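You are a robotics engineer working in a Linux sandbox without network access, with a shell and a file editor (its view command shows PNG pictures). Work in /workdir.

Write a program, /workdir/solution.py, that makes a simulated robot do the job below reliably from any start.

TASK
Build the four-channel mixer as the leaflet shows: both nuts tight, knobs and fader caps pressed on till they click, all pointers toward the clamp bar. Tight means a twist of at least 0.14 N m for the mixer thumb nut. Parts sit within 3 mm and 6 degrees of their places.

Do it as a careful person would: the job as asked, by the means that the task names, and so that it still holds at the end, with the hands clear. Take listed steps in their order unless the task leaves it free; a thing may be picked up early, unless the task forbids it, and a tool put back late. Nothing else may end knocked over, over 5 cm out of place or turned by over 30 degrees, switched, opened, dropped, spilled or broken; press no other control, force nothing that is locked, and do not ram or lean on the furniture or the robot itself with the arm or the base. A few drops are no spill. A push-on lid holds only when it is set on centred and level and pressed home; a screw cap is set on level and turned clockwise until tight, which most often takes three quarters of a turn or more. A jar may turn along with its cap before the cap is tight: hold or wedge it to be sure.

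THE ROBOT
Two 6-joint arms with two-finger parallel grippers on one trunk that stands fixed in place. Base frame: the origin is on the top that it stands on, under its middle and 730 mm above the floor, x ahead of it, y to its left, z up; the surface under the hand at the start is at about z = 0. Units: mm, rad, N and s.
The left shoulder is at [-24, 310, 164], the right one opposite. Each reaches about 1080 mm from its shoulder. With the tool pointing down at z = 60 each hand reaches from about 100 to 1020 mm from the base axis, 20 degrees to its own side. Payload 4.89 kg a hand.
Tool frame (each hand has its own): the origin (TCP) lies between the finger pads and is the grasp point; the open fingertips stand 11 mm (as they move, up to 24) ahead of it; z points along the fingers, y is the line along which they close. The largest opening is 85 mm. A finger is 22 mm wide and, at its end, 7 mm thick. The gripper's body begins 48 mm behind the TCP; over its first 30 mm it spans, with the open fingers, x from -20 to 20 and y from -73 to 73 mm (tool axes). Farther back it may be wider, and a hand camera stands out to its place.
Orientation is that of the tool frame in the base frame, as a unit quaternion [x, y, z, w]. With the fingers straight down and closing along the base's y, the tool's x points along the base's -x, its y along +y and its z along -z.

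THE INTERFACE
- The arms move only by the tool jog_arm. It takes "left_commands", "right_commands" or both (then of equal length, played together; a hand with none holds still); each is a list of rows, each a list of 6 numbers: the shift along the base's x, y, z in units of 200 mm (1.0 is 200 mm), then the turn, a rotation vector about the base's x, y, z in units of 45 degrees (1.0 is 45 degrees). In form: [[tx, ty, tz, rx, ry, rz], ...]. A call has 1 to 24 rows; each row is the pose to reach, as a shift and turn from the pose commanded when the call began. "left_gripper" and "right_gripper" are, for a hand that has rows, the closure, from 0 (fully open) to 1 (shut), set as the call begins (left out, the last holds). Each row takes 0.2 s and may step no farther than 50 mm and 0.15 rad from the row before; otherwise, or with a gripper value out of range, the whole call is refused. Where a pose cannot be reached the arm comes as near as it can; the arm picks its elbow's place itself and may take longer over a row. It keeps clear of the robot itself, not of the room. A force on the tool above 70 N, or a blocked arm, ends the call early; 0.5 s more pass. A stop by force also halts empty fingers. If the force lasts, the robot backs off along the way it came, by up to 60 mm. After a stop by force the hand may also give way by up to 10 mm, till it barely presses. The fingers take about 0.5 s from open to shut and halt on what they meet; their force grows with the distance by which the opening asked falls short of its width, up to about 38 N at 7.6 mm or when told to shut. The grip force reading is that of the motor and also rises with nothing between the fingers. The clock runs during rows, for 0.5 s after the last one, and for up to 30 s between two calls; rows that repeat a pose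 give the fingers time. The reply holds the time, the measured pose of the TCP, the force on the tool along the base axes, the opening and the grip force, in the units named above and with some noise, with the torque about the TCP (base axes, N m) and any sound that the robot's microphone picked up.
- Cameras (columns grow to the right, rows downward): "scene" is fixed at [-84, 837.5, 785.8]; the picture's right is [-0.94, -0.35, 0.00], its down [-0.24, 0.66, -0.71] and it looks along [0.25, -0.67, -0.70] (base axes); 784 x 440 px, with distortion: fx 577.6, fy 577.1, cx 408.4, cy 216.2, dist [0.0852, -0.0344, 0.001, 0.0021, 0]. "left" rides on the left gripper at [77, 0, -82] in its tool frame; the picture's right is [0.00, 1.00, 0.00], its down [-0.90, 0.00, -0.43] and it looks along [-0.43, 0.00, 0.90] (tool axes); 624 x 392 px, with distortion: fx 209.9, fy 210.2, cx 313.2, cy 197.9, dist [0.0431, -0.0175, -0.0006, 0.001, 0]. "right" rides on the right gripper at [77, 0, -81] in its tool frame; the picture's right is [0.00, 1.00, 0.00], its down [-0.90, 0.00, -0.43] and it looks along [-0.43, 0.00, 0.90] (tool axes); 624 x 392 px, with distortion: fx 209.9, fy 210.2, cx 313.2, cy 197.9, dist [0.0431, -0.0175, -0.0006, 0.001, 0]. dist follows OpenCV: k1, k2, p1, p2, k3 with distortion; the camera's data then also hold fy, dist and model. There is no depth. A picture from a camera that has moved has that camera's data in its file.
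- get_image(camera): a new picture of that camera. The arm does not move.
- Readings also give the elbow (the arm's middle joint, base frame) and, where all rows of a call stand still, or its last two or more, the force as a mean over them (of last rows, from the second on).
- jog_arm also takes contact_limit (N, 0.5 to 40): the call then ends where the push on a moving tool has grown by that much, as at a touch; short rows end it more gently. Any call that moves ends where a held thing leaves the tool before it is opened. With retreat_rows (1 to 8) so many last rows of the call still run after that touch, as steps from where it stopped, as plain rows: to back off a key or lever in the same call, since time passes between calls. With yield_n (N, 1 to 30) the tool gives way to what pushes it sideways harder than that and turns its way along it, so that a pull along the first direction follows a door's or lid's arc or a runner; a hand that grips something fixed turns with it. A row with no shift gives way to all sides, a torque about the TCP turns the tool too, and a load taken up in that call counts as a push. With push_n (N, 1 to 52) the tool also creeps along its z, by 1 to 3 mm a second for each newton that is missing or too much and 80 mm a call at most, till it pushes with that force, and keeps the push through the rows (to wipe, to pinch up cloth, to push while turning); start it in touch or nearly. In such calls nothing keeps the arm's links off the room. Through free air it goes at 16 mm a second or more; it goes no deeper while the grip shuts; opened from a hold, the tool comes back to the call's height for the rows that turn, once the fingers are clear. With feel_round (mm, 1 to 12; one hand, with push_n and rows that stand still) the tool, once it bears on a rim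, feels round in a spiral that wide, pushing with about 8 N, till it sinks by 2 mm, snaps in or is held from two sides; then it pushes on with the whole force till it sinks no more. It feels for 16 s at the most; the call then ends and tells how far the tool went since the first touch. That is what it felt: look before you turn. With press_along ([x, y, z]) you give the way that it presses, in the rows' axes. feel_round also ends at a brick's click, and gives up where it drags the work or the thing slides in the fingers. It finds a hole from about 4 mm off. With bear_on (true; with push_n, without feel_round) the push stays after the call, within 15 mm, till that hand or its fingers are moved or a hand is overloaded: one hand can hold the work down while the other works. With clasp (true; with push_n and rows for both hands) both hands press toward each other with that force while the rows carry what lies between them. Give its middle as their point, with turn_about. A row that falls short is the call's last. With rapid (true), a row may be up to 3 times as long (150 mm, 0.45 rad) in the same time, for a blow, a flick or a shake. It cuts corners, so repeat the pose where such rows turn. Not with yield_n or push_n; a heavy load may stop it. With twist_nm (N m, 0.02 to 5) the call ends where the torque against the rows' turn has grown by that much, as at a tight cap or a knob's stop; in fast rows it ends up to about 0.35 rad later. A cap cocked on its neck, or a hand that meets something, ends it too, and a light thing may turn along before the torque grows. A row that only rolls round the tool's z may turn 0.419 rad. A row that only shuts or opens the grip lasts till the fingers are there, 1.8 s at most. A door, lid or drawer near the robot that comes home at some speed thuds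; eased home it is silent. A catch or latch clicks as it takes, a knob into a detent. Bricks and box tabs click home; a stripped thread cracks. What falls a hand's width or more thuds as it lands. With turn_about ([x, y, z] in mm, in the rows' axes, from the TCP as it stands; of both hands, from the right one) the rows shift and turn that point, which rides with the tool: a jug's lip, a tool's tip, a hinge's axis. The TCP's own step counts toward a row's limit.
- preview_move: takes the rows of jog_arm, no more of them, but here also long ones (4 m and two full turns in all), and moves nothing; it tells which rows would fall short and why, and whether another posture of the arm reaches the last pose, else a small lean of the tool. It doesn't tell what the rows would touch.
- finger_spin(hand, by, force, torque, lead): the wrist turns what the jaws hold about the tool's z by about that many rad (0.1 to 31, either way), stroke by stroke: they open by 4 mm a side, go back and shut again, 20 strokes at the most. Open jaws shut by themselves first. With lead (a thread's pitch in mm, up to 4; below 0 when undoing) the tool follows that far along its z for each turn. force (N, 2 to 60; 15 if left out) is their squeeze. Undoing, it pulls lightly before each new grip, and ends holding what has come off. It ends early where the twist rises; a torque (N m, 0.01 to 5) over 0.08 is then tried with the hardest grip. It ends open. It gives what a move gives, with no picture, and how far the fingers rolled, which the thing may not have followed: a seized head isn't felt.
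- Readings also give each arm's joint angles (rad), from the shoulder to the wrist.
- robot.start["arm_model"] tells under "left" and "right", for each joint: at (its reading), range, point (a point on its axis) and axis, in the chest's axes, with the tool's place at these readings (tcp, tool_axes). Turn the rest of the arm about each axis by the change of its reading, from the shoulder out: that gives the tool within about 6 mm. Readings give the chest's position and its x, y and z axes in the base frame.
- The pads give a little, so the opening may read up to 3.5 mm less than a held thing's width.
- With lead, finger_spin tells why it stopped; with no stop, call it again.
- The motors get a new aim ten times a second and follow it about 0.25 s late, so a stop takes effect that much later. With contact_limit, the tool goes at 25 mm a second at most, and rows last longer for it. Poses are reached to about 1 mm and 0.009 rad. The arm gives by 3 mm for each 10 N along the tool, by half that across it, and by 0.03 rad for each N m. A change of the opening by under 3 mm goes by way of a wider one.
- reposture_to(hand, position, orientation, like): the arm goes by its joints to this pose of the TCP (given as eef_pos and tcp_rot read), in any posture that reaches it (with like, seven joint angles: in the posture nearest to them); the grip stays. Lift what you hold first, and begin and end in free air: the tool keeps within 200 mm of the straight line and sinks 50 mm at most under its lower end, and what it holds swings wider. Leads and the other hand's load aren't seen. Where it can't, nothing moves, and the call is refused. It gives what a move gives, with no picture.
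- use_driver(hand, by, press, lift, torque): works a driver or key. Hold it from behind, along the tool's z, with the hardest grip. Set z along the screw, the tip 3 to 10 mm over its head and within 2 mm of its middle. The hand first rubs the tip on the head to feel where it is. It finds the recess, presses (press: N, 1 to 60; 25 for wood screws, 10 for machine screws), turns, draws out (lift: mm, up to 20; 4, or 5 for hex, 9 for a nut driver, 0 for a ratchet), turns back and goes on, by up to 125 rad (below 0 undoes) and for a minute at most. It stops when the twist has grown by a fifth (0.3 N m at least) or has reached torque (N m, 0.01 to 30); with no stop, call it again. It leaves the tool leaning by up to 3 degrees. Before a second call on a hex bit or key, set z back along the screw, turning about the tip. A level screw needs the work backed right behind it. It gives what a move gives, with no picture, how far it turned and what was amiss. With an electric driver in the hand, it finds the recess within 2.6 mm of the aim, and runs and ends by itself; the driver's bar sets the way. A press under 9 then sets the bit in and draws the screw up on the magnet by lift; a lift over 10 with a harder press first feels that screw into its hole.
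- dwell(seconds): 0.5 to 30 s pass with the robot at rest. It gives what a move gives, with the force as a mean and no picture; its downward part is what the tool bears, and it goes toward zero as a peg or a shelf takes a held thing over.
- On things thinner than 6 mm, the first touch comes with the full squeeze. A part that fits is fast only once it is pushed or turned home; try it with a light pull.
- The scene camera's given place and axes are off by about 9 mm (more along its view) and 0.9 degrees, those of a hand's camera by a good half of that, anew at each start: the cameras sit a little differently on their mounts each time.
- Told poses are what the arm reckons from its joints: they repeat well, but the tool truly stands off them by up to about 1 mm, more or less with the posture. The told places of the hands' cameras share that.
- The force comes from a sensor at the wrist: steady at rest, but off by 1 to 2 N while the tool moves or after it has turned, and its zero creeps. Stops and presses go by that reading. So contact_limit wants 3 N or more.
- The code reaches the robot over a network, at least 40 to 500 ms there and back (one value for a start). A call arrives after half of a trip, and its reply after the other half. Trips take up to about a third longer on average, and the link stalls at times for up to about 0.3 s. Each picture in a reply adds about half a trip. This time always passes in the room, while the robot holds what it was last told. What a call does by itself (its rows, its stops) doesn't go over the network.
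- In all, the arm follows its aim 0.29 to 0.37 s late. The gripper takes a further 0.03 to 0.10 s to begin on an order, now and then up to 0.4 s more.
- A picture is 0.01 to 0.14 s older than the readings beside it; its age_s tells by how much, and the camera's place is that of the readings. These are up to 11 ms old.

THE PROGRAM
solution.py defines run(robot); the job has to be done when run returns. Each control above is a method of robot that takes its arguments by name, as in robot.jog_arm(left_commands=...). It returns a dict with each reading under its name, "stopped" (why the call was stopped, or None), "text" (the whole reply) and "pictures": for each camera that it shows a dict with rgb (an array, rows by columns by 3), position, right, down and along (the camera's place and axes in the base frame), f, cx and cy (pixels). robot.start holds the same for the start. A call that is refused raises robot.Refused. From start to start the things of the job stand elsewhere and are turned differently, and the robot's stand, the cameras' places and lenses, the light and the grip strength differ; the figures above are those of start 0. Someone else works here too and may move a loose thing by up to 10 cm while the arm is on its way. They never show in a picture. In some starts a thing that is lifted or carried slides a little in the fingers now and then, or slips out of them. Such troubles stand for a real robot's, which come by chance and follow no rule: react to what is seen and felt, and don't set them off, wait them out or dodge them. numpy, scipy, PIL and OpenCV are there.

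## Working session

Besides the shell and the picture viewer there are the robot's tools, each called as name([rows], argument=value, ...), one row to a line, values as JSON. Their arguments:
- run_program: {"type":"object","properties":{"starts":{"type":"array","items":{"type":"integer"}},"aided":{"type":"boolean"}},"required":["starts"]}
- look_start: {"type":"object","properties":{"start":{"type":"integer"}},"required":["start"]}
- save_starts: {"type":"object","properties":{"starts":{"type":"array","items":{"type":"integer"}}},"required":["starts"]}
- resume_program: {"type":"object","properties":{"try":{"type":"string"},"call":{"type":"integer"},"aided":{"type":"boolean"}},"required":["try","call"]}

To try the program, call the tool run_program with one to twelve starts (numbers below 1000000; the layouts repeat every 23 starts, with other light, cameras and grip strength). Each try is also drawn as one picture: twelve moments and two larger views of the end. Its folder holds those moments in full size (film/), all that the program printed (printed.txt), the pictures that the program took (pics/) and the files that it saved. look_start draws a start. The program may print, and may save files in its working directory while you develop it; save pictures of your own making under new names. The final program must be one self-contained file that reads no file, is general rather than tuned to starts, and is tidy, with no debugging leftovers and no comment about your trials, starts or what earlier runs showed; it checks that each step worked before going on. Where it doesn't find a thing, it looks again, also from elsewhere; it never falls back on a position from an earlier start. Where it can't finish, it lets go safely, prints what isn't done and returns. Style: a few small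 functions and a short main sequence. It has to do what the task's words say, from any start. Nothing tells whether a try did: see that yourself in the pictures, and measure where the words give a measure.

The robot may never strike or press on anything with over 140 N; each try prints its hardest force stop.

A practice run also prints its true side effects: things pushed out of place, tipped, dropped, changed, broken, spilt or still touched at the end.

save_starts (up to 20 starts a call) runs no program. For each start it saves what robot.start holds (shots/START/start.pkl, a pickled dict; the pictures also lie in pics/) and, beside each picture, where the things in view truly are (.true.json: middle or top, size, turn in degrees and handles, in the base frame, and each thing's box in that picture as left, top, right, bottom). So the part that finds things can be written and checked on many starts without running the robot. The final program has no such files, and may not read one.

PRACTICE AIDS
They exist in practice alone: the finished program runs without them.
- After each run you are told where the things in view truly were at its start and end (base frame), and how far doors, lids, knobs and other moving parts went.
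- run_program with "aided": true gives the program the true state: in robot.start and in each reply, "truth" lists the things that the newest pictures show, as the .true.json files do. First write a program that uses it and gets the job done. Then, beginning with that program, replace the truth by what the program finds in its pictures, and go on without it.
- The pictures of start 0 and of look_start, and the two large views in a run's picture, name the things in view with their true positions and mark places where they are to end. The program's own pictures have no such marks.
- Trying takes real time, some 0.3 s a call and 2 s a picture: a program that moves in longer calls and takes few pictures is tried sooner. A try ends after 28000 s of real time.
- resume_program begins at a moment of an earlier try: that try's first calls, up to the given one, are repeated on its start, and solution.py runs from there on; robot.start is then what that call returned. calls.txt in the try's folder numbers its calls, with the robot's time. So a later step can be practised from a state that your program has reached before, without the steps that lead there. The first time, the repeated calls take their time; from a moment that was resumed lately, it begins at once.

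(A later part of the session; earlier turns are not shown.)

```bash
cd /workdir; cat > tools/lg.sh <<'EOF'
#!/bin/bash
# lg.sh RUN from to [width]
awk -v a=$2 -v b=$3 '/^[0-9]/{n=$1} n>=a && n<=b' /workdir/runs/$1/log.txt | grep -v "# admit" | sed -e 's/stopped in row \([0-9]*\) ([a-z]* hand): the force on the tool changed by as much as was asked.*/CONTACT r\1/' -e 's/; the commanded pose.*//' -e 's/contact_limit/cl/' -e 's/ tool went since the first touch//' | cut -c1-${4:-230}
EOF
chmod +x tools/lg.sh; tools/lg.sh 015_start7 108 200
```

```text
108 203s r set_down>go n=2 [290.3 -169.9 54.5 y-20 t30] gap 16.4 F [0.0, -0.6, 0.2] Tz 0.08 
109 205s r set_down cl=4 n=1 [290.2 -170.0 39.4 y-20 t30] gap 16.4 F [0.3, 0.8, -0.3] Tz -0.1 
110 206s r set_down>let_go g=28.4 n=2 [290.2 -170.1 39.3 y-20 t30] gap 28.3 F [0.4, 1.0, 0.2] Tz -0.08 
111 208s r set_down>let_go n=2 [290.4 -170.1 74.7 y-20 t30] gap 28.3 F [0.0, 0.4, -0.8] Tz -0.02 
   # plan clamp bar [295.0 -172.0 14.1 y71 t0] s1.00 E(4.0 0.0 -22.9 y-1.6 T5) right w16 o28 c0.7 [295.0 -172.0 36.5 y-19 t0] -> place 
112 209s r fetch>go g=28.0 n=3 [295.8 -172.3 73.1 y-19 t0] gap 28.3 F [0.9, 0.9, 0.1] Tz -0.01 
113 PIC right fetch
   # review clamp bar [295.0 -172.0 14.1 y71 t0] s1.00 E(2.0 -1.0 0.1 y0.4 T0) -> True missing [] 
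114 211s r fetch n=1 [295.0 -170.8 58.3 y-19 t0] gap 28.3 F [0.6, 1.1, 0.9] Tz 0.0 
115 213s r fetch cl=8 n=2 [294.9 -170.9 36.5 y-19 t0] gap 28.3 F [-0.2, -0.1, -0.1] Tz 0.0 
116 214s r fetch g=0.0 n=1 [294.7 -170.9 36.6 y-19 t0] gap 16.0 F [-0.2, -0.7, -0.5] Tz 0.0 
117 215s r fetch n=2 [294.9 -171.0 72.1 y-19 t0] gap 16.0 F [0.3, -0.2, -1.9] Tz -0.02 
   # fetch OK 
118 219s r line_up>go n=13 [352.1 33.4 109.2 y-90 t0] gap 16.0 F [0.1, -0.6, -3.5] Tz -0.07 
119 PIC right line_up
   # measure_hold True [-0.24  0.12 22.98] [-0.   0.  -0.1] [352.4 33.3 86.1 y0 t0] E(1.4 -0.7 -0.9 y0.4 T0) 
   # follow_case True 294.0 32.1 -0.08 
120 221s r line_up n=1 [353.2 32.2 102.8 y-90 t1] gap 16.0 F [-0.2, -0.5, -3.9] Tz -0.07 
   # line_up [352.9 32.3 81.9 y-90 t0] 
121 222s r lay_in>lower cl=4 n=2 [353.4 32.1 81.7 y-90 t0] gap 16.0 F [0.5, -0.5, 1.5] Tz -0.02 
   # lay_in OK 
122 224s r let_go g=22.0 n=2 [353.3 32.1 80.7 y-90 t0] gap 22.5 F [0.3, -0.2, 0.0] Tz 0.01 
123 225s r let_go n=2 [353.4 32.2 116.7 y-90 t0] gap 22.5 F [0.3, -0.1, -0.9] Tz -0.03 
124 PIC right 
   # follow_case True 294.2 32.2 -0.08 
   # sits_right OK E(0.2 -0.9 -0.1 y-0.1 T0) 
   # build_in OK 
=== STEP 5 thumb nut call 124 t 225.4
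   # plan thumb nut [448.3 -266.7 7.0 y139 t0] s0.67 E(1.3 -0.7 -0.0 y-4.3 T0) right w21.3 o33.3 c0.7 [448.3 -266.7 28.7 y-41 t0] -> place 
125 229s r fetch>go g=33.3 n=9 [447.8 -267.3 65.4 y-41 t0] gap 33.6 F [0.3, 0.3, 1.5] Tz 0.06 
126 PIC right fetch
   # review thumb nut [448.3 -266.7 7.0 y139 t0] s0.67 E(1.3 -0.7 -0.0 y-4.3 T0) -> True missing [] 
127 231s r fetch n=2 [448.4 -266.7 50.7 y-33 t0] gap 33.2 F [0.1, -0.3, 2.4] Tz 0.05 
128 233s r fetch cl=8 n=2 [448.5 -266.4 28.6 y-33 t0] gap 33.2 F [0.0, 0.4, -0.5] Tz 0.02 
129 234s r fetch g=0.0 n=1 [448.4 -266.4 28.6 y-33 t0] gap 22.1 F [0.0, 0.2, 0.2] Tz 0.0 
130 236s r fetch n=2 [448.3 -266.5 64.4 y-33 t0] gap 22.1 F [0.1, 0.1, -1.1] Tz -0.01 
   # fetch OK 
131 238s r line_up>go n=9 [353.1 -64.2 111.7 y-30 t0] gap 22.1 F [0.1, 0.2, -0.5] Tz 0.01 
132 PIC right line_up
   # measure_hold True [-0.75  0.08 21.59] [-0. -0. -4.] [354.0 -64.5 90.1 y154 t0] E(2.0 -0.5 0.1 y8.8 T0) 
   # follow_case True 295.0 32.6 -0.13 
133 240s r line_up n=1 [352.9 -64.2 104.3 y-34 t0] gap 22.1 F [0.1, 0.0, -0.6] Tz 0.0 
   # line_up [353.2 -64.2 92.5 y-34 t0] 
134 242s r screw_on>lower cl=4 n=1 [353.4 -64.3 96.9 y-34 t0] gap 22.1 F [-0.3, -0.2, 0.0] Tz 0.02 CONTACT r1
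135 243s r screw_on push_n=6 n=2 [353.4 -64.3 96.9 y-34 t0] gap 22.1 F [-2.8, -1.9, 10.1] Tz 0.03 
136 247s r screw_on push_n=5 n=15 [353.4 -64.4 96.6 y-126 t0] gap 22.1 F [-4.8, 1.8, 5.6] Tz -0.05 
137 252s r screw_on g=31.0 n=18 [354.2 -65.5 93.8 y-165 t0] gap 31.3 F [0.1, 0.9, 6.0] Tz 0.18 
138 257s r screw_on twist_nm=0.15 g=19.0 n=17 [353.7 -64.3 93.0 y-126 t0] gap 21.2 F [-2.7, 2.0, -8.2] Tz -0.23 
139 262s r screw_on g=31.0 n=18 [354.4 -65.5 93.1 y-165 t0] gap 30.9 F [-0.6, -0.1, -0.6] Tz 0.0 
140 267s r screw_on twist_nm=0.15 g=19.0 n=17 [353.8 -64.5 92.5 y-126 t0] gap 22.1 F [-1.8, 3.5, -8.0] Tz -0.21 
141 272s r screw_on g=31.0 n=18 [354.4 -65.4 92.7 y-165 t1] gap 31.3 F [0.0, -0.1, 0.5] Tz 0.0 
142 277s r screw_on twist_nm=0.15 g=19.0 n=17 [353.3 -65.0 92.1 y-126 t0] gap 21.2 F [-2.6, 0.0, -7.6] Tz -0.22 
143 282s r screw_on g=31.0 n=18 [354.6 -65.6 91.6 y-165 t0] gap 30.9 F [0.1, 0.0, -0.4] Tz 0.01 
144 286s r screw_on twist_nm=0.15 g=19.0 n=17 [353.8 -64.7 91.0 y-126 t0] gap 22.1 F [-2.0, 3.6, -8.2] Tz -0.23 
145 291s r screw_on g=31.0 n=18 [354.8 -65.3 90.9 y-165 t1] gap 31.3 F [-0.3, 0.1, -0.1] Tz 0.0 
146 296s r screw_on twist_nm=0.15 g=19.0 n=17 [353.4 -65.2 90.3 y-126 t0] gap 21.2 F [-4.1, 0.7, -7.9] Tz -0.23 
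147 301s r screw_on g=31.0 n=18 [354.2 -65.1 90.4 y-165 t0] gap 30.9 F [0.6, 0.2, 0.4] Tz 0.0 
148 306s r screw_on twist_nm=0.15 g=19.0 n=17 [353.9 -64.7 89.6 y-126 t0] gap 21.6 F [-2.5, 3.2, -8.8] Tz -0.23 
149 311s r screw_on g=31.0 n=18 [354.6 -65.3 90.0 y-165 t1] gap 31.3 F [-0.1, 0.1, -0.1] Tz 0.0 
150 316s r screw_on twist_nm=0.15 g=19.0 n=17 [353.2 -65.5 88.9 y-126 t0] gap 21.2 F [-3.8, -0.2, -7.7] Tz -0.19 
151 321s r screw_on g=31.0 n=18 [354.4 -65.4 89.4 y-165 t1] gap 30.9 F [0.1, -0.2, 0.1] Tz -0.01 
152 326s r screw_on twist_nm=0.15 g=19.0 n=17 [353.6 -65.2 89.2 y-126 t0] gap 21.6 F [-3.6, 0.9, -8.0] Tz -0.21 
153 372s r screw_on hand=right by=4 force=20 torque=0.24 lead=0.8 [352.7 -65.5 89.1 y36 t0] gap 32.3 F [0.0, -0.2, -2.9] Tz -0.09 fingers rolled: 3.997 | strokes: 5
154 384s r screw_on hand=right by=4 force=20 torque=0.24 lead=0.8 [352.6 -65.7 88.8 y32 t0] gap 32.3 F [0.1, -0.2, -3.0] Tz -0.09 fingers rolled: 0.0 | strokes: 2 | stopped: the twist at the wrist rose to the torque asked for
   # screw_on OK 
155 385s r let_go g=38.3 n=2 [352.6 -65.7 88.8 y32 t0] gap 38.4 F [-0.2, 0.1, -3.1] Tz -0.1 
156 387s r let_go n=2 [352.6 -65.8 124.8 y32 t0] gap 38.4 F [0.1, 0.1, -3.1] Tz -0.1 
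157 PIC right 
   # follow_case True 293.8 31.5 -0.67 
   # sits_right OK E(-0.3 -0.1 -0.1 y7.3 T0) 
   # build_in OK 
=== STEP 6 thumb nut call 157 t 386.8
   # plan thumb nut [485.0 -95.7 7.0 y164 t0] s0.61 E(1.0 -0.7 -0.0 y-9.6 T0) right w21.3 o33.3 c1.8 [485.2 -95.6 29.5 y14 t15] -> [298.3 -150.0 16.1 y97 t0] 
158 392s r fetch>go g=33.3 n=6 [484.9 -96.0 65.8 y14 t15] gap 33.6 F [-0.3, -0.1, -4.2] Tz -0.1 
159 PIC right fetch
   # review thumb nut [485.0 -95.7 7.0 y164 t0] s0.61 E(1.0 -0.7 -0.0 y-9.6 T0) -> True missing [] 
160 394s r fetch n=2 [486.3 -94.2 51.4 y7 t15] gap 33.6 F [0.1, -0.5, -4.1] Tz -0.09 
161 396s r fetch cl=8 n=2 [486.2 -94.5 29.2 y7 t15] gap 33.6 F [0.3, 0.6, 0.3] Tz -0.03 
162 397s r fetch g=0.0 n=1 [486.2 -94.5 29.2 y7 t15] gap 21.2 F [0.5, 0.7, 0.4] Tz -0.04 
163 399s r fetch n=2 [486.2 -94.8 65.7 y7 t15] gap 21.2 F [-0.1, 0.0, -1.0] Tz -0.02 
   # fetch OK 
164 402s r set_down>go n=11 [298.5 -149.5 63.8 y-53 t15] gap 21.2 F [0.4, 0.3, -2.4] Tz -0.09 
165 PIC right set_down
   # measure_hold True [ 5.62  0.09 21.4 ] [-0.   0.   3.9] [298.8 -149.2 41.5 y93 t1] E(1.8 -0.2 -0.5 y9.1 T1) 
166 404s r set_down>go n=2 [298.3 -150.7 53.3 y-49 t15] gap 21.2 F [-0.3, -0.1, -2.3] Tz -0.05 
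167 406s r set_down cl=4 n=1 [298.4 -150.6 38.3 y-49 t15] gap 21.2 F [0.0, 0.4, 0.1] Tz -0.01 CONTACT r1
168 407s r set_down>let_go g=33.2 n=2 [298.4 -150.6 38.3 y-49 t15] gap 33.6 F [0.2, 0.3, -0.3] Tz -0.01 
169 409s r set_down>let_go n=2 [298.5 -150.7 74.5 y-49 t15] gap 33.6 F [0.3, 0.4, -0.6] Tz -0.04 
   # plan thumb nut [298.3 -150.0 16.1 y97 t0] s1.00 E(far) right w21.3 o33.3 c0.4 [298.3 -150.0 37.8 y-53 t0] -> place 
170 410s r fetch>go g=33.3 n=2 [297.8 -150.2 74.2 y-53 t0] gap 33.6 F [0.5, -0.3, -0.8] Tz -0.02 
171 PIC right fetch
   # review thumb nut [298.3 -150.0 16.1 y97 t0] s1.00 E(1.3 0.0 0.1 y9.9 T0) -> True missing [] 
172 412s r fetch n=1 [298.7 -150.4 59.3 y-49 t0] gap 33.6 F [0.2, 0.6, 0.3] Tz 0.0 
173 414s r fetch cl=8 n=2 [298.1 -150.7 37.3 y-49 t0] gap 33.6 F [0.4, 0.1, -0.2] Tz -0.01 
174 415s r fetch g=0.0 n=1 [298.2 -150.8 37.4 y-49 t0] gap 21.2 F [0.8, 0.2, -0.3] Tz -0.01 
175 416s r fetch n=2 [298.2 -150.9 73.6 y-49 t0] gap 21.2 F [0.0, -0.1, -0.7] Tz -0.01 
   # fetch OK 
176 420s r line_up>go n=11 [354.0 127.6 111.7 y-61 t1] gap 21.2 F [0.2, -0.8, -1.5] Tz -0.05 
177 PIC right line_up
   # measure_hold True [-0.41  0.04 21.95] [-0.  -0.  -6.6] [354.3 127.1 89.6 y96 t0] E(1.3 -0.9 -0.4 y-9.1 T1) 
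   # follow_case True 294.0 31.0 -0.98 
178 422s r line_up>go n=2 [354.7 127.1 111.2 y-68 t0] gap 21.2 F [0.1, 0.1, -1.0] Tz -0.03 
179 PIC right line_up
   # measure_hold True [-0.25  0.   21.76] [ -0.   -0.  -14.3] [355.3 127.1 89.5 y103 t0] E(1.3 -0.9 -0.5 y5.3 T1) 
   # follow_case True 294.0 31.0 -0.99 
180 424s r line_up>go n=3 [354.1 127.5 111.9 y-82 t0] gap 21.2 F [0.2, -0.3, -1.9] Tz -0.06 
181 PIC right line_up
   # measure_hold True [-0.33 -0.09 21.84] [ -0.   -0.  -15.4] [354.3 127.2 90.0 y104 t0] E(1.3 -0.8 -1.0 y-9.5 T1) 
   # follow_case True 294.1 31.2 -0.85 
182 426s r line_up>go n=3 [354.1 127.5 112.3 y-97 t0] gap 21.2 F [0.0, 0.1, -2.0] Tz -0.06 
183 PIC right line_up
   # measure_hold True [-0.48 -0.05 21.99] [-0. -0. 12.] [354.2 127.1 90.2 y77 t0] E(0.2 -0.9 -0.8 y9.1 T1) 
   # follow_case True 293.8 31.3 -0.97 
   # line_up FAILED 
   # build_in FAILED 
184 430s r set_down>go n=11 [297.7 -150.6 62.3 y-53 t0] gap 21.2 F [0.3, 0.0, -0.5] Tz -0.02 
185 PIC right set_down
   # measure_hold True [-0.72 -0.09 22.29] [  0.   -0.  -13.7] [298.4 -151.1 40.0 y135 t0] E(2.4 -1.1 -1.0 y-7.1 T1) 
186 433s r set_down>go n=6 [298.7 -149.6 53.3 y-91 t0] gap 21.2 F [0.2, 0.0, -1.6] Tz -0.03 
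187 435s r set_down cl=4 n=1 [298.7 -149.6 38.1 y-91 t0] gap 21.2 F [0.2, 0.0, -0.4] Tz -0.02 
188 436s r set_down>let_go g=33.2 n=2 [298.7 -149.6 38.0 y-91 t0] gap 33.6 F [0.0, -0.1, 0.2] Tz -0.02 
189 438s r set_down>let_go n=2 [298.4 -149.7 74.6 y-91 t0] gap 33.6 F [0.0, -0.1, -0.8] Tz -0.04 
   # plan thumb nut [298.3 -150.0 16.1 y97 t0] s1.00 E(far) right w21.3 o33.3 c0.3 [298.3 -150.0 37.8 y-83 t0] -> place 
190 439s r fetch>go g=33.3 n=2 [298.5 -149.7 74.6 y-83 t0] gap 33.6 F [0.1, 0.3, -0.4] Tz -0.02 
191 PIC right fetch
   # review thumb nut [298.3 -150.0 16.1 y97 t0] s1.00 E(0.3 -1.0 0.1 y-7.1 T0) -> True missing [] 
192 441s r fetch n=1 [298.5 -149.5 60.0 y-82 t0] gap 33.6 F [0.2, -0.6, 0.2] Tz 0.0 
193 443s r fetch cl=8 n=2 [299.1 -149.4 37.8 y-82 t0] gap 33.6 F [0.0, 0.6, -0.4] Tz -0.02 
194 444s r fetch g=0.0 n=1 [299.1 -149.4 37.8 y-82 t0] gap 22.1 F [-0.2, 0.1, 0.4] Tz 0.0 
195 446s r fetch n=2 [298.9 -149.2 73.1 y-82 t0] gap 22.1 F [-0.2, 0.3, -1.1] Tz -0.02 
   # fetch OK 
196 449s r line_up>go n=11 [354.4 126.8 111.3 y-91 t0] gap 22.1 F [0.3, 0.0, -0.4] Tz -0.02 
197 PIC right line_up
   # measure_hold True [-0.39  0.03 22.09] [ -0.    0.  -20.5] [354.6 126.5 89.5 y110 t0] E(0.6 -0.5 -0.5 y13.9 T0) 
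   # follow_case True 293.9 31.1 -0.90 
198 451s r line_up>go n=4 [354.5 127.6 112.1 y-112 t0] gap 22.1 F [0.1, 0.1, -1.5] Tz -0.03 
199 PIC right line_up
   # measure_hold True [-0.57  0.04 22.31] [ 0.  0. 36.] [354.5 127.0 89.6 y53 t0] E(0.5 -1.0 -0.4 y7.9 T0) 
   # follow_case True 293.5 31.4 -1.06 
200 454s r line_up>go n=6 [353.7 127.7 112.3 y-76 t0] gap 22.1 F [0.1, 0.5, -0.5] Tz 0.0 
```

```bash
cd /workdir; grep -E "STEP|FAILED" runs/015_start12/log.txt | uniq -c | head -30;  tools/lg.sh 015_start12 140 185 200 | grep -v "g=31.0"
```

```text
      1 === STEP 0 red strip call 39 t 54.7
      1 === STEP 1 yellow strip call 52 t 96.4
      1 === STEP 2 green strip call 65 t 115.3
      1 === STEP 3 blue strip call 79 t 141.5
      7    # fetch FAILED 
      1 === STEP 4 clamp bar call 111 t 213.7
      3    # lay_in FAILED 
      1    # build_in FAILED 
      1    # fetch FAILED 
      3    # lay_in FAILED 
      1    # build_in FAILED 
      1    # lay_in FAILED 
      1 === STEP 5 thumb nut call 214 t 448.9
      1    # screw_on FAILED 
      1    # build_in FAILED 
      1    # line_up FAILED 
      1    # build_in FAILED 
      1    # screw_on FAILED 
      1    # line_up FAILED 
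      1    # build_in FAILED 
      1    # line_up FAILED 
      1    # build_in FAILED 
      1    # line_up FAILED 
      1    # build_in FAILED 
      1    # line_up FAILED 
      1    # build_in FAILED 
      1    # line_up FAILED 
      1    # build_in FAILED 
      1    # screw_on FAILED 
      1    # line_up FAILED 
140 300s r  n=1 [351.6 20.9 106.8 y-89 t0] gap 16.0 F [-1.0, 1.0, -1.0] Tz -0.02 
   # build_in FAILED 
141 303s r set_down>go n=9 [163.3 27.8 49.6 y-92 t0] gap 16.0 F [-1.3, 1.2, -0.5] Tz 0.01 
142 PIC right set_down
   # measure_hold True [ 9.95 -0.25 23.45] [0. 0. 0.] [163.1 37.4 26.2 y-2 t0] E(0.1 9.4 -2.8 y-0.3 T0) 
143 305s r set_down>go n=2 [164.0 17.2 42.9 y-93 t0] gap 16.0 F [-1.1, 0.3, -0.7] Tz 0.02 
144 306s r set_down cl=4 n=1 [163.7 17.3 27.1 y-93 t0] gap 16.0 F [0.2, 0.4, -0.7] Tz 0.03 
145 308s r set_down>let_go g=28.0 n=2 [163.7 17.3 27.2 y-93 t0] gap 28.3 F [0.1, 0.3, 0.5] Tz 0.02 
146 309s r set_down>let_go n=2 [163.5 17.5 63.8 y-93 t0] gap 28.3 F [-0.3, 0.2, 0.1] Tz -0.01 
   # plan clamp bar [163.6 27.2 4.8 y-3 t0] s1.00 E(0.6 -0.8 -24.2 y-0.9 T0) right w16 o28 c0.8 [163.6 27.2 27.2 y-93 t0] -> place 
147 310s r fetch>go g=28.0 n=2 [163.7 27.1 62.5 y-93 t0] gap 28.3 F [-0.3, -0.1, 0.6] Tz -0.01 
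148 PIC right fetch
   # review clamp bar [163.6 27.2 4.8 y-3 t0] s1.00 E(-0.4 9.2 -0.2 y0.1 T0) -> True missing [] 
   # fetch FAILED 
   # plan clamp bar [164.4 34.0 5.0 y-3 t0] s0.69 E(0.4 16.0 -0.0 y0.3 T0) right w16 o28 c0.8 [164.4 34.0 27.4 y-93 t0] -> place 
149 312s r fetch>go g=28.0 n=2 [165.4 34.3 63.9 y-93 t0] gap 28.3 F [-0.9, -0.1, -0.6] Tz -0.01 
150 PIC right fetch
   # review clamp bar [164.4 34.0 5.0 y-3 t0] s0.69 E(0.4 16.0 -0.0 y0.3 T0) -> True missing [] 
151 314s r fetch n=1 [164.4 34.4 49.7 y-93 t0] gap 28.3 F [-0.8, -0.1, 0.3] Tz 0.02 
152 316s r fetch cl=8 n=2 [164.3 34.1 27.6 y-93 t0] gap 28.3 F [0.4, -0.8, 0.6] Tz -0.01 
153 317s r fetch g=0.0 n=1 [164.3 34.1 27.7 y-93 t0] gap 16.0 F [0.1, -0.6, 0.3] Tz 0.0 
154 318s r fetch n=2 [164.0 34.0 63.3 y-93 t0] gap 16.0 F [-0.1, 0.0, -1.2] Tz -0.04 
   # fetch OK 
155 321s r line_up>go n=9 [352.1 31.7 109.8 y-90 t0] gap 16.0 F [-0.2, -0.3, -0.4] Tz -0.02 
156 PIC right line_up
   # measure_hold True [ 2.33  0.21 22.83] [ 0. -0. -0.] [352.0 33.8 86.8 y-0 t0] E(-0.0 17.8 -0.2 y-0.4 T0) 
   # follow_case True 292.7 31.8 0.09 
157 322s r line_up n=1 [351.2 29.4 102.9 y-90 t0] gap 16.0 F [-0.5, -0.2, -1.0] Tz -0.02 
   # line_up [351.6 29.5 81.7 y-90 t0] 
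158 324s r lay_in>lower cl=4 n=2 [351.5 29.8 97.4 y-90 t0] gap 16.0 F [0.2, -0.3, -0.7] Tz 0.0 CONTACT r2
159 342s r lay_in>lower push_n=10 feel_round=4 n=2 [350.4 27.4 89.9 y-88 t0] gap 16.0 F [0.4, 1.3, 6.9] Tz -0.15 the right: [-1.1, -3.0, -0.1]
   # lay_in FAILED 
160 343s r  n=2 [351.7 28.9 106.7 y-89 t0] gap 16.0 F [0.8, 0.3, -0.9] Tz -0.01 
161 345s r line_up>go n=2 [351.7 28.9 106.5 y-89 t0] gap 16.0 F [0.8, 0.7, -0.8] Tz -0.01 
162 PIC right line_up
   # measure_hold True [-1.26  0.03 23.68] [ 0.2 -5.3  0.1] [351.8 27.1 82.9 y1 t5] E(-0.2 15.1 -3.1 y0.2 T5) 
   # follow_case True 293.0 31.6 -0.03 
163 346s r line_up>go n=2 [351.8 31.5 111.2 y-90 t6] gap 16.0 F [0.5, -0.6, -0.7] Tz 0.02 
164 PIC right line_up
   # measure_hold True [ 7.12 -0.11 25.28] [-0.2  0.6  0.1] [351.3 40.5 86.6 y-0 t1] E(-0.7 23.5 -2.4 y-0.4 T0) 
   # follow_case True 292.3 31.6 0.05 
165 348s r line_up>go n=2 [351.8 22.1 111.1 y-90 t5] gap 16.0 F [-0.1, 0.2, -0.7] Tz -0.01 
166 PIC right line_up
   # measure_hold True [10.56 -0.13 25.34] [ 0. -0. -0.] [351.4 34.6 86.7 y0 t0] E(far) 
   # follow_case True 292.9 31.7 -0.04 
167 350s r line_up>go n=2 [352.2 19.4 111.4 y-90 t5] gap 16.0 F [0.5, 0.1, -0.9] Tz 0.01 
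168 PIC right line_up
   # measure_hold True [10.76 -0.06 25.28] [ 0. -0. -0.] [352.0 31.8 87.1 y0 t0] E(far) 
   # follow_case True 292.6 31.7 0.04 
169 352s r line_up n=1 [352.3 19.3 104.1 y-90 t5] gap 16.0 F [0.7, 1.1, -0.9] Tz 0.01 
   # line_up [351.7 19.0 83.2 y-90 t5] 
170 354s r lay_in>lower cl=4 n=2 [352.2 19.4 96.3 y-90 t5] gap 16.0 F [-0.8, -0.9, -1.3] Tz -0.02 CONTACT r2
171 372s r lay_in>lower push_n=10 feel_round=4 n=2 [354.4 20.6 89.5 y-90 t5] gap 16.0 F [-0.1, 1.6, 5.8] Tz 0.03 the right: [1.9, 0.3, -0.2]
   # lay_in FAILED 
172 373s r  n=2 [351.2 17.5 107.4 y-90 t4] gap 16.0 F [0.4, -0.4, -0.8] Tz -0.01 
173 374s r line_up>go n=2 [351.5 17.5 107.5 y-90 t4] gap 16.0 F [0.2, -0.6, -0.7] Tz -0.02 
174 PIC right line_up
   # measure_hold True [20.67 -0.12 28.48] [ 0.  -4.9  0.2] [351.0 39.9 80.8 y-0 t5] E(far) 
   # follow_case True 292.8 31.6 0.02 
175 376s r line_up>go n=2 [352.5 7.2 112.0 y-90 t9] gap 16.0 F [-0.3, 0.1, -1.1] Tz -0.02 
176 PIC right line_up
   # measure_hold True [16.47 -0.15 28.14] [ 0.  0. -0.] [352.0 27.8 86.9 y-0 t0] E(far) 
   # follow_case True 292.8 31.6 0.07 
177 378s r line_up>go n=2 [352.7 10.8 111.5 y-90 t9] gap 16.0 F [0.2, -1.5, -0.5] Tz -0.01 
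178 PIC right line_up
   # measure_hold True [16.14 -0.11 27.81] [0. 0. 0.] [352.2 30.8 86.9 y-0 t0] E(far) 
   # follow_case True 292.8 31.7 0.09 
179 380s r line_up n=1 [352.1 12.3 104.6 y-89 t10] gap 16.0 F [0.5, -0.4, -1.5] Tz 0.0 
   # line_up [352.0 11.3 83.7 y-90 t10] 
180 381s r lay_in>lower cl=4 n=2 [351.8 11.9 96.5 y-89 t10] gap 16.0 F [-1.7, -0.1, -1.5] Tz -0.04 CONTACT r2
181 392s r lay_in>lower push_n=10 feel_round=4 n=2 [349.9 3.1 89.9 y-86 t10] gap 16.0 F [2.3, 1.6, 8.4] Tz 0.03 the right: [-1.9, -9.9, -0.1]
   # lay_in FAILED 
182 394s r  n=2 [350.0 10.4 107.7 y-90 t10] gap 16.0 F [-1.0, 0.7, -1.0] Tz -0.04 
   # build_in FAILED 
183 397s r set_down>go n=10 [161.7 26.6 49.2 y-93 t1] gap 16.0 F [-1.4, 0.0, 2.1] Tz 0.06 
184 PIC right set_down
   # measure_hold True [11.26 -0.34 28.17] [ 0.  -0.   0.3] [161.7 38.1 21.1 y-3 t9] E(far) 
185 399s r set_down>go n=3 [163.6 12.0 45.0 y-92 t9] gap 16.0 F [-0.1, 0.8, -0.9] Tz 0.0 
```

```bash
cd /workdir; tools/lg.sh 015_start20 64 75 260|head -24; echo; tools/lg.sh 015_start3 74 108 260 | head -60
```

```text
64 123s l let_go n=2 [291.6 50.9 112.8 y-1 t0] gap 43.0 F [0.1, -0.1, -0.5] Tz -0.01 
65 PIC left 
   # follow_case True 292.7 31.4 -0.53 
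   # sits_right OK E(-0.2 -0.5 0.0 y-0.5 T0) 
   # build_in OK 
=== STEP 2 green strip call 65 t 122.7
   # plan green strip [247.4 408.3 43.0 y13 t0] s0.67 E(0.4 -0.7 -0.0 y-0.8 T0) left w37 o49 c1.0 [247.4 408.3 60.9 y-167 t0] -> place 
66 126s l fetch>go g=49.0 n=12 [250.3 385.7 98.2 y-179 t0] gap 49.3 F [0.7, 4.1, -0.9] Tz 0.23 left hand out of reach, approached as far as the arm can: row 11 (row 11: the arm would meet the robot's body; short by 23.0 mm and 0.209 rad)
   # fetch FAILED 
   # plan green strip [247.4 408.3 43.0 y13 t0] s0.67 E(0.4 -0.7 -0.0 y-0.8 T0) left w37 o49 c1.2 [247.4 408.3 60.9 y-167 t0] -> place 
67 128s l fetch>go g=49.0 n=2 [250.4 385.8 98.0 y-179 t0] gap 49.3 F [0.8, 3.9, -0.8] Tz 0.24 left hand out of reach, approached as far as the arm can: row 1 (row 1: the arm would meet the robot's body; short by 23.0 mm and 0.209 rad)
   # fetch FAILED 
   # plan green strip [247.4 408.3 43.0 y13 t0] s0.67 E(0.4 -0.7 -0.0 y-0.8 T0) left w37 o49 c2.0 [247.4 408.3 60.9 y-167 t0] -> place 
68 129s l fetch>go g=49.0 n=2 [250.4 385.8 98.0 y-179 t0] gap 49.3 F [0.7, 3.8, -0.7] Tz 0.23 left hand out of reach, approached as far as the arm can: row 1 (row 1: the arm would meet the robot's body; short by 23.0 mm and 0.209 rad)
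   # fetch FAILED 
   # plan green strip [247.4 408.3 43.0 y13 t0] s0.67 E(0.4 -0.7 -0.0 y-0.8 T0) left w37 o49 c2.8 [247.4 408.3 60.9 y-167 t0] -> place 
69 130s l fetch>go g=49.0 n=2 [250.4 385.8 98.0 y-179 t0] gap 49.3 F [0.8, 3.7, -0.4] Tz 0.23 left hand out of reach, approached as far as the arm can: row 1 (row 1: the arm would meet the robot's body; short by 23.0 mm and 0.209 rad)
   # fetch FAILED 
   # plan green strip [247.4 408.3 43.0 y13 t0] s0.67 E(0.4 -0.7 -0.0 y-0.8 T0) left w37 o49 c3.6 [247.4 408.3 60.9 y-167 t0] -> place 
70 131s l fetch>go g=49.0 n=2 [250.5 385.8 98.0 y-179 t0] gap 49.3 F [0.9, 3.6, -0.5] Tz 0.23 left hand out of reach, approached as far as the arm can: row 1 (row 1: the arm would meet the robot's body; short by 23.0 mm and 0.209 rad)
   # fetch FAILED 
   # plan green strip [247.4 408.3 43.0 y13 t0] s0.67 E(0.4 -0.7 -0.0 y-0.8 T0) left w37 o49 c4.4 [247.4 408.3 60.9 y-167 t0] -> place 
71 132s l fetch>go g=49.0 n=2 [250.4 385.8 98.0 y-179 t0] gap 49.3 F [0.8, 3.7, -0.7] Tz 0.23 left hand out of reach, approached as far as the arm can: row 1 (row 1: the arm would meet the robot's body; short by 23.0 mm and 0.209 rad)
   # fetch FAILED 

74 PIC right line_up
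   # measure_hold True [-1.   -0.07 17.59] [-0.  -0.  -0.1] [291.8 49.7 96.8 y0 t0] E(-0.3 -0.3 -0.2 y0.1 T0) 
   # follow_case True 292.6 31.7 -0.05 
75 126s r line_up n=1 [293.5 51.2 107.9 y180 t0] gap 36.9 F [2.7, -5.4, 4.8] Tz 0.01 
   # line_up [293.7 50.6 71.6 y180 t0] 
76 128s r lay_in>lower cl=4 n=2 [293.7 51.5 76.6 y-180 t0] gap 36.9 F [0.3, -0.6, 1.2] Tz 0.02 CONTACT r2
   # lay_in OK 
77 130s r let_go g=42.9 n=2 [293.7 51.5 76.6 y-180 t0] gap 43.1 F [0.3, 0.5, 0.4] Tz 0.02 
78 131s r let_go n=2 [293.4 51.1 112.7 y-180 t0] gap 43.1 F [0.0, -0.6, -0.2] Tz -0.01 
79 PIC right 
   # follow_case True 293.0 32.1 0.04 
   # sits_right OK E(-0.1 0.1 0.0 y0.0 T0) 
   # build_in OK 
=== STEP 2 green strip call 79 t 130.6
   # plan green strip [208.0 478.8 34.0 y165 t0] s0.68 E(0.0 -0.2 0.0 y0.1 T0) left w37 o49 c1.1 [212.5 477.7 51.3 y-15 t15] -> [147.4 235.1 33.7 y104 t0] 
80 136s r fetch>go>go g=0.0 n=11 [330.0 -367.8 250.3 y-0 t0] gap 0.0 F [-3.3, 6.4, -5.5] Tz 0.0 
81 138s l fetch>go g=49.0 n=5 [212.2 478.0 88.0 y-15 t15] gap 49.6 F [0.1, -1.3, -1.6] Tz -0.04 
82 PIC left fetch
   # review green strip [208.0 478.8 34.0 y165 t0] s0.68 E(0.0 -0.2 0.0 y0.1 T0) -> True missing [] 
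83 140s l fetch n=1 [212.4 478.3 73.1 y-15 t15] gap 49.6 F [0.3, -2.0, -1.2] Tz -0.05 
84 141s l fetch cl=8 n=2 [212.5 478.6 56.4 y-15 t15] gap 49.6 F [-0.3, 0.4, 0.5] Tz 0.01 left hand out of reach, approached as far as the arm can: row 2 (row 2: the arm would meet the robot's body; short by 6.0 mm and 0.0 rad)
85 142s l fetch>let_go g=49.6 n=2 [212.4 478.5 56.5 y-15 t15] gap 49.6 F [-0.4, 0.6, 0.1] Tz 0.02 
86 143s l fetch>let_go n=2 [212.2 478.3 77.7 y-15 t15] gap 49.6 F [-0.5, 0.2, -1.2] Tz -0.03 left hand out of reach, approached as far as the arm can: row 2 (row 2: the arm would meet the robot's body; short by 15.0 mm and 0.0 rad)
   # fetch FAILED 
   # plan green strip [207.7 478.7 34.0 y165 t0] s0.73 E(-0.3 -0.3 0.0 y0.0 T0) left w37 o49 c0.9 [216.4 476.4 49.5 y-15 t30] -> [147.4 235.1 33.7 y104 t0] (3s cpu)
87 148s l fetch>go g=49.0 n=2 [216.0 477.3 85.6 y-15 t30] gap 49.6 F [-1.1, -0.1, -0.5] Tz -0.02 
88 PIC left fetch
   # review green strip [207.7 478.7 34.0 y165 t0] s0.73 E(-0.3 -0.3 0.0 y0.0 T0) -> True missing [] 
89 150s l fetch n=1 [216.7 476.4 71.7 y-15 t30] gap 49.6 F [-0.8, 0.0, -0.1] Tz -0.01 
90 151s l fetch cl=8 n=2 [216.6 476.5 49.4 y-15 t30] gap 49.6 F [-0.4, 0.4, -0.3] Tz 0.02 
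91 153s l fetch g=0.0 n=1 [216.7 476.5 49.5 y-15 t30] gap 36.9 F [-0.1, 0.4, 0.4] Tz 0.02 
92 154s l fetch n=2 [216.6 476.7 84.7 y-15 t30] gap 36.9 F [0.4, 0.1, -1.1] Tz 0.0 
   # fetch OK 
93 159s l set_down>go n=19 [149.6 227.0 74.0 y-76 t30] gap 36.9 F [0.0, -2.0, -4.2] Tz -0.08 
94 PIC left set_down
   # measure_hold True [-1.23 -0.02 18.97] [0.  0.  0.1] [147.5 234.6 57.2 y104 t0] E(0.5 -1.4 -0.8 y0.2 T0) 
95 160s l set_down>go n=2 [149.6 227.5 65.2 y-76 t30] gap 36.9 F [-0.1, -2.2, -4.1] Tz -0.09 
96 162s l set_down cl=4 n=1 [149.5 227.8 50.3 y-76 t30] gap 36.9 F [-0.5, -0.8, -1.5] Tz -0.05 
97 163s l set_down>let_go g=48.9 n=2 [149.4 227.8 50.3 y-76 t30] gap 49.3 F [-0.8, -0.8, -0.7] Tz -0.07 
98 164s l set_down>let_go n=2 [150.2 227.6 86.1 y-76 t30] gap 49.3 F [0.0, -0.2, -1.3] Tz -0.03 
   # plan green strip [147.4 235.1 33.7 y104 t0] s1.00 E(0.4 -0.9 -24.3 y0.1 T0) left w37 o49 c0.7 [147.4 235.1 51.6 y104 t0] -> place 
99 167s l fetch>go g=49.0 n=13 [147.3 235.9 86.9 y104 t0] gap 49.3 F [-0.7, 7.3, 11.0] Tz 0.11 
100 PIC left fetch
   # review green strip [147.4 235.1 33.7 y104 t0] s1.00 E(0.4 -1.9 -0.3 y0.1 T0) -> True missing [] 
101 169s l fetch n=1 [147.3 237.0 74.1 y104 t0] gap 49.3 F [-0.8, 7.0, 11.2] Tz 0.12 
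102 170s l fetch cl=8 n=2 [147.5 237.1 70.2 y104 t0] gap 49.3 F [0.4, -0.4, 0.1] Tz 0.01 left hand out of reach, approached as far as the arm can: row 1 (row 1: the arm would meet the robot's body; short by 7.0 mm and 0.0 rad)
103 171s l fetch>let_go g=49.3 n=2 [147.4 237.1 70.1 y104 t0] gap 49.3 F [0.3, -0.3, -0.1] Tz 0.01 
104 172s l fetch>let_go n=2 [147.3 237.0 106.1 y104 t0] gap 49.3 F [-0.3, 0.0, 0.2] Tz -0.01 
   # fetch FAILED 
   # plan green strip [147.2 236.8 34.0 y104 t0] s0.78 E(0.2 -0.2 -0.0 y0.2 T0) left w37 o49 c1.1 [147.2 236.8 51.9 y104 t0] -> place 
105 173s l fetch>go g=49.0 n=2 [146.8 237.9 87.7 y104 t0] gap 49.3 F [0.4, -0.7, -0.2] Tz -0.01 
106 PIC left fetch
   # review green strip [147.2 236.8 34.0 y104 t0] s0.78 E(0.2 -0.2 -0.0 y0.2 T0) -> True missing [] 
107 175s l fetch n=1 [147.4 236.8 73.9 y105 t0] gap 49.3 F [0.1, -0.8, -0.4] Tz 0.01 
108 176s l fetch cl=8 n=2 [147.3 237.0 69.9 y105 t0] gap 49.3 F [0.5, 0.3, 0.8] Tz 0.0 left hand out of reach, approached as far as the arm can: row 1 (row 1: the arm would meet the robot's body; short by 7.0 mm and 0.0 rad)
```

```bash
cd /workdir; tools/lg.sh 015_start12 79 100 250 | grep -E "reach|plan" | head -8; tools/lg.sh 015_start12 111 133 200 | grep "#"; tools/lg.sh 015_start12 220 256 200 | grep -v "g=31.0"; grep -n "screw_on" runs/015_start12/log.txt | tail -22 | cut -c1-220
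```

```text
   # plan blue strip [176.0 266.8 42.3 y8 t8] s0.67 E(-0.8 -0.2 1.4 y0.3 T9) left w37 o49 c1.5 [158.5 264.5 57.3 y-172 t7] -> [297.0 275.6 43.1 y30 t0] (3s cpu)
80 147s l fetch>go g=49.0 n=9 [164.4 254.5 104.5 y-172 t7] gap 49.3 F [0.2, -0.5, -0.4] Tz -0.02 left hand out of reach, approached as far as the arm can: row 6 (row 6: the arm would meet the robot's body; short by 12.0 mm and 0.0 rad)
   # plan blue strip [176.0 266.8 42.3 y8 t8] s0.67 E(-0.8 -0.2 1.4 y0.3 T9) left w37 o49 c1.4 [186.6 268.6 56.6 y8 t37] -> [302.6 260.5 43.1 y61 t0] 
81 152s l fetch>go g=49.0 n=16 [168.3 257.2 152.5 y-141 t12] gap 49.3 F [0.3, -0.1, -0.2] Tz -0.01 left hand out of reach, approached as far as the arm can: row 6 (row 6: the arm would meet the robot's body; short by 6.0 mm and 0.244 rad)
   # plan blue strip [176.0 266.8 42.3 y8 t8] s0.67 E(-0.8 -0.2 1.4 y0.3 T9) left w37 o49 c1.6 [189.9 269.0 53.4 y8 t52] -> [281.4 274.8 43.1 y78 t0] 
82 156s l fetch>go g=49.0 n=11 [168.3 257.2 152.5 y-141 t12] gap 49.3 F [0.3, -0.2, -0.3] Tz -0.01 left hand out of reach, approached as far as the arm can: row 1 (row 1: the arm would meet the robot's body; short by 7.0 mm and 0.262 rad)
   # plan blue strip [176.0 266.8 42.3 y8 t8] s0.67 E(-0.8 -0.2 1.4 y0.3 T9) left w37 o49 c1.9 [202.2 270.9 61.7 y8 t22] -> [278.1 281.1 43.1 y48 t0] 
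83 160s l fetch>go g=49.0 n=10 [168.3 257.2 152.5 y-141 t12] gap 49.3 F [0.3, -0.1, -0.4] Tz -0.01 left hand out of reach, approached as far as the arm can: row 1 (row 1: the arm would meet the robot's body; short by 7.0 mm and 0.297 rad)
   # follow_case True 291.9 32.6 0.22 
   # sits_right OK E(-0.9 0.6 0.0 y0.2 T0) 
   # build_in OK 
   # plan clamp bar [216.6 -230.7 14.0 y0 t0] s0.77 E(-0.4 -0.7 -0.0 y0.1 T0) right w16 o28 c1.1 [216.6 -230.7 36.4 y-90 t0] -> place 
   # review clamp bar [216.6 -230.7 14.0 y0 t0] s0.77 E(-0.4 -0.7 -0.0 y0.1 T0) -> True missing [] 
   # fetch OK 
   # measure_hold True [ 8.8  -0.09 24.52] [0.  0.  0.2] [350.6 41.2 84.5 y0 t0] E(-0.4 8.2 -2.5 y0.0 T0) 
   # follow_case True 292.9 31.7 -0.01 
   # measure_hold True [ 8.56 -0.07 24.5 ] [ 0.  0. -0.] [352.2 31.5 87.3 y0 t0] E(0.2 7.5 -2.7 y0.1 T0) 
   # follow_case True 292.9 31.6 0.04 
   # line_up [352.1 23.1 83.4 y-90 t0] 
   # lay_in FAILED 
   # measure_hold True [ 8.69 -0.27 24.99] [ 0.   0.  -0.1] [350.8 32.1 83.2 y1 t0] E(-0.2 8.1 -2.8 y-0.4 T1) 
   # follow_case True 292.7 31.6 -0.05 
   # measure_hold True [ 9.74 -0.22 24.99] [ 0.  0. -0.] [352.2 32.3 86.9 y0 t0] E(0.2 9.3 -3.1 y0.2 T1) 
   # follow_case True 292.7 31.7 0.01 
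   # line_up [352.0 22.0 83.9 y-90 t0] 
   # lay_in FAILED 
220 459s r fetch n=2 [387.6 -234.4 74.2 y-78 t0] gap 21.6 F [0.2, -0.7, -0.7] Tz -0.02 
   # fetch OK 
221 461s r line_up>go n=7 [353.2 -64.7 112.2 y-90 t0] gap 21.6 F [0.2, 0.3, -1.4] Tz 0.0 
222 PIC right line_up
   # measure_hold True [-0.23  0.28 21.81] [-0.   0.  13.7] [353.4 -65.2 90.3 y16 t0] E(0.4 -0.2 0.3 y-3.9 T1) 
   # follow_case True 294.4 31.6 0.20 
223 463s r line_up>go n=3 [353.4 -64.8 111.8 y-76 t0] gap 21.6 F [-0.5, -0.8, -0.4] Tz -0.01 
224 PIC right line_up
   # measure_hold True [-0.29  0.26 21.92] [-0.   0.   0.8] [353.6 -65.2 89.8 y29 t0] E(0.6 -0.2 0.8 y-4.7 T1) 
   # follow_case True 294.2 31.4 -0.01 
225 465s r line_up n=1 [353.1 -65.7 105.0 y-76 t0] gap 21.6 F [-1.0, -0.1, -1.0] Tz 0.0 
   # line_up [352.9 -65.4 92.9 y-75 t0] 
226 466s r screw_on>lower cl=4 n=1 [353.7 -65.2 99.9 y-76 t0] gap 21.6 F [0.1, -0.2, 0.3] Tz 0.0 CONTACT r1
227 468s r screw_on push_n=6 n=2 [353.6 -65.1 97.4 y-75 t0] gap 21.6 F [-0.5, -1.0, 4.1] Tz -0.02 
228 472s r screw_on push_n=5 n=15 [352.4 -65.4 97.4 y-127 t0] gap 21.6 F [-3.1, 1.1, 4.4] Tz 0.05 
230 482s r screw_on twist_nm=0.15 g=19.0 n=17 [353.4 -64.8 95.5 y-65 t1] gap 21.3 F [7.9, 0.1, -7.4] Tz 0.08 stopped in row 16 (right hand): the torque grew by the amount asked
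231 498s r screw_on hand=right by=4 force=20 torque=0.24 lead=0.8 [352.9 -65.1 94.8 y-113 t1] gap 32.5 F [8.4, 0.7, -9.5] Tz 0.13 fingers rolled: 3.997 | strokes: 2
232 525s r screw_on hand=right by=4 force=20 torque=0.24 lead=0.8 [352.5 -65.2 95.0 y18 t1] gap 32.5 F [4.0, 0.2, -4.2] Tz 0.05 fingers rolled: 3.997 | strokes: 3
233 543s r screw_on hand=right by=4 force=20 torque=0.24 lead=0.8 [352.6 -65.4 94.3 y-31 t1] gap 32.5 F [6.3, 1.0, -7.3] Tz 0.1 fingers rolled: 3.997 | strokes: 3
234 561s r screw_on hand=right by=4 force=20 torque=0.24 lead=0.8 [352.4 -65.5 93.5 y-79 t1] gap 32.5 F [8.9, 0.1, -8.4] Tz 0.15 fingers rolled: 3.997 | strokes: 3
   # screw_on FAILED 
235 563s r let_go g=38.5 n=2 [352.4 -65.5 93.4 y-79 t1] gap 38.4 F [9.1, 0.0, -8.5] Tz 0.15 
236 564s r let_go n=2 [352.2 -65.6 130.2 y-79 t1] gap 38.4 F [8.8, 0.9, -9.5] Tz 0.13 
237 PIC right 
   # follow_case True 293.3 30.9 -0.31 
   # build_in FAILED 
   # plan thumb nut [443.4 -103.2 7.0 y56 t0] s0.71 E(-0.6 -1.2 -0.0 y14.8 T0) right w21.3 o33.3 c0.5 [443.4 -103.2 28.7 y-34 t0] -> place 
238 566s r fetch>go g=33.3 n=4 [444.1 -102.9 64.4 y-34 t0] gap 33.6 F [6.6, 0.1, -6.8] Tz 0.11 
239 PIC right fetch
   # review thumb nut [443.4 -103.2 7.0 y56 t0] s0.71 E(-0.6 -1.2 -0.0 y14.8 T0) -> True missing ['thumb nut'] 
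240 571s r fetch n=2 [444.6 -102.9 50.5 y-24 t0] gap 33.6 F [5.8, 0.4, -6.0] Tz 0.1 
241 573s r fetch cl=8 n=2 [444.3 -102.7 28.3 y-24 t0] gap 33.6 F [-0.4, -0.1, -0.2] Tz 0.0 
242 574s r fetch g=0.0 n=1 [444.2 -102.7 28.3 y-24 t0] gap 22.1 F [-0.6, -0.4, -0.1] Tz -0.01 
243 575s r fetch n=2 [444.0 -102.7 64.9 y-24 t0] gap 22.1 F [0.3, 0.4, -1.4] Tz -0.02 
   # fetch OK 
244 577s r line_up>go n=6 [351.3 -65.7 112.0 y-30 t0] gap 22.1 F [0.3, 0.2, -1.1] Tz -0.02 
245 PIC right line_up
   # measure_hold True [-0.93  0.32 21.65] [  0.   -0.  -31.1] [352.2 -66.0 90.5 y91 t0] E(1.2 -0.0 -0.5 y-4.1 T1) 
   # follow_case True 294.3 31.4 -0.34 
246 580s r line_up>go n=5 [352.5 -65.5 111.6 y-61 t0] gap 22.1 F [1.9, 0.5, -3.7] Tz 0.0 
247 PIC right line_up
   # measure_hold True [-1.31  0.18 22.17] [  0.   -0.  -13.3] [352.9 -66.9 89.7 y73 t0] E(0.9 -1.9 -0.3 y9.2 T1) 
   # follow_case True 294.1 30.7 -0.40 
248 582s r line_up>go n=3 [352.6 -65.5 111.3 y-75 t0] gap 22.1 F [2.8, -0.3, -3.9] Tz 0.02 
249 PIC right line_up
   # measure_hold True [-0.87  0.31 21.64] [ 0.   0.  -7.9] [352.9 -66.4 89.8 y67 t0] E(0.9 -1.4 -0.2 y-12.8 T1) 
   # follow_case True 294.6 30.9 -0.46 
250 584s r line_up>go n=2 [352.6 -65.4 111.2 y-82 t0] gap 22.1 F [2.9, 0.6, -3.5] Tz 0.01 
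251 PIC right line_up
   # measure_hold True [-0.71  0.33 21.41] [  0.    0.  -14.4] [352.6 -66.7 89.8 y74 t0] E(0.6 -0.7 -0.2 y1.4 T1) 
   # follow_case True 293.3 30.5 -0.43 
   # line_up FAILED 
   # build_in FAILED 
252 588s r set_down>go n=11 [319.1 -160.7 63.5 y-21 t0] gap 22.1 F [1.0, 0.5, -1.2] Tz -0.02 
253 PIC right set_down
   # measure_hold True [-0.33  0.34 20.95] [ 0.  -0.   8.7] [319.3 -160.6 42.5 y127 t0] E(0.3 0.4 0.5 y-7.0 T2) 
254 592s r set_down>go n=9 [319.0 -160.4 51.6 y-79 t0] gap 22.1 F [2.6, 1.3, -2.7] Tz 0.01 
255 593s r set_down cl=4 n=1 [318.5 -160.4 37.1 y-79 t0] gap 22.1 F [-0.5, -0.4, -0.2] Tz 0.0 CONTACT r1
256 595s r set_down>let_go g=34.1 n=2 [318.5 -160.4 37.1 y-79 t0] gap 33.9 F [-0.8, -0.5, -0.2] Tz 0.0 
467:   # screw_on FAILED 
612:354 774s r screw_on>lower contact_limit=4 n=1 [350.8 -66.1 108.2 y-121 t0] gap 21.6 F [1.1, -0.2, 0.0] Tz -0.02 stopped in row 1 (right hand): the force on the tool changed by as much as was asked; the commanded pose
613:355 791s r screw_on>lower push_n=10 feel_round=4 n=2 [350.0 -66.2 106.9 y-121 t0] gap 21.6 F [0.5, 3.1, 8.0] Tz 0.0 the right tool went since the first touch: [0.3, 0.1, -0.6]
614:   # screw_on FAILED 
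717:414 882s r screw_on>lower contact_limit=4 n=1 [352.0 -66.1 108.0 y-61 t0] gap 21.3 F [1.5, -1.1, 0.2] Tz 0.0 stopped in row 1 (right hand): the force on the tool changed by as much as was asked; the commanded pose no
718:415 899s r screw_on>lower push_n=10 feel_round=4 n=2 [352.3 -66.9 105.7 y-61 t0] gap 21.3 F [-0.9, 2.9, 5.8] Tz 0.0 the right tool went since the first touch: [0.3, -0.6, -0.2]
719:   # screw_on FAILED 
762:440 930s r screw_on>lower contact_limit=4 n=1 [352.5 -65.2 107.1 y-65 t0] gap 21.3 F [-0.5, 0.4, -1.1] Tz -0.01 stopped in row 1 (right hand): the force on the tool changed by as much as was asked; the commanded pose
763:441 948s r screw_on>lower push_n=10 feel_round=4 n=2 [352.6 -65.2 106.0 y-66 t0] gap 21.3 F [-2.3, 1.5, 8.2] Tz 0.01 the right tool went since the first touch: [-0.1, 0.1, -0.1]
764:   # screw_on FAILED 
776:448 956s r screw_on>lower contact_limit=4 n=1 [351.6 -65.0 105.0 y-69 t0] gap 21.3 F [0.7, -0.1, -1.1] Tz -0.01 stopped in row 1 (right hand): the force on the tool changed by as much as was asked; the commanded pose
777:449 973s r screw_on>lower push_n=10 feel_round=4 n=2 [351.6 -64.8 104.0 y-70 t0] gap 21.3 F [0.8, 2.9, 4.6] Tz 0.0 the right tool went since the first touch: [0.2, 0.0, -0.1]
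778:   # screw_on FAILED 
794:458 983s r screw_on>lower contact_limit=4 n=1 [351.7 -64.7 104.3 y-41 t0] gap 21.3 F [0.0, 0.5, 0.7] Tz -0.01 stopped in row 1 (right hand): the force on the tool changed by as much as was asked; the commanded pose n
795:459 1000s r screw_on>lower push_n=10 feel_round=4 n=2 [352.0 -64.9 104.0 y-42 t0] gap 21.3 F [2.9, 0.8, 8.4] Tz -0.02 the right tool went since the first touch: [0.3, -0.2, -0.2]
796:   # screw_on FAILED 
826:478 1026s r screw_on>lower contact_limit=4 n=1 [352.2 -65.1 106.9 y-47 t0] gap 21.6 F [-1.5, 0.9, -0.8] Tz -0.02 stopped in row 1 (right hand): the force on the tool changed by as much as was asked; the commanded pos
827:479 1043s r screw_on>lower push_n=10 feel_round=4 n=2 [351.9 -65.1 104.0 y-46 t0] gap 21.6 F [0.1, -2.2, 8.8] Tz -0.02 the right tool went since the first touch: [-0.7, 0.1, -1.7]
828:   # screw_on FAILED 
844:488 1053s r screw_on>lower contact_limit=4 n=1 [352.6 -66.1 103.7 y-34 t0] gap 21.6 F [0.7, 0.1, 0.0] Tz 0.0 stopped in row 1 (right hand): the force on the tool changed by as much as was asked; the commanded pose no
845:489 1070s r screw_on>lower push_n=10 feel_round=4 n=2 [352.4 -66.5 103.8 y-34 t0] gap 21.3 F [4.0, 1.5, 4.9] Tz -0.03 the right tool went since the first touch: [-0.1, -0.5, 0.1]
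846:   # screw_on FAILED 
```

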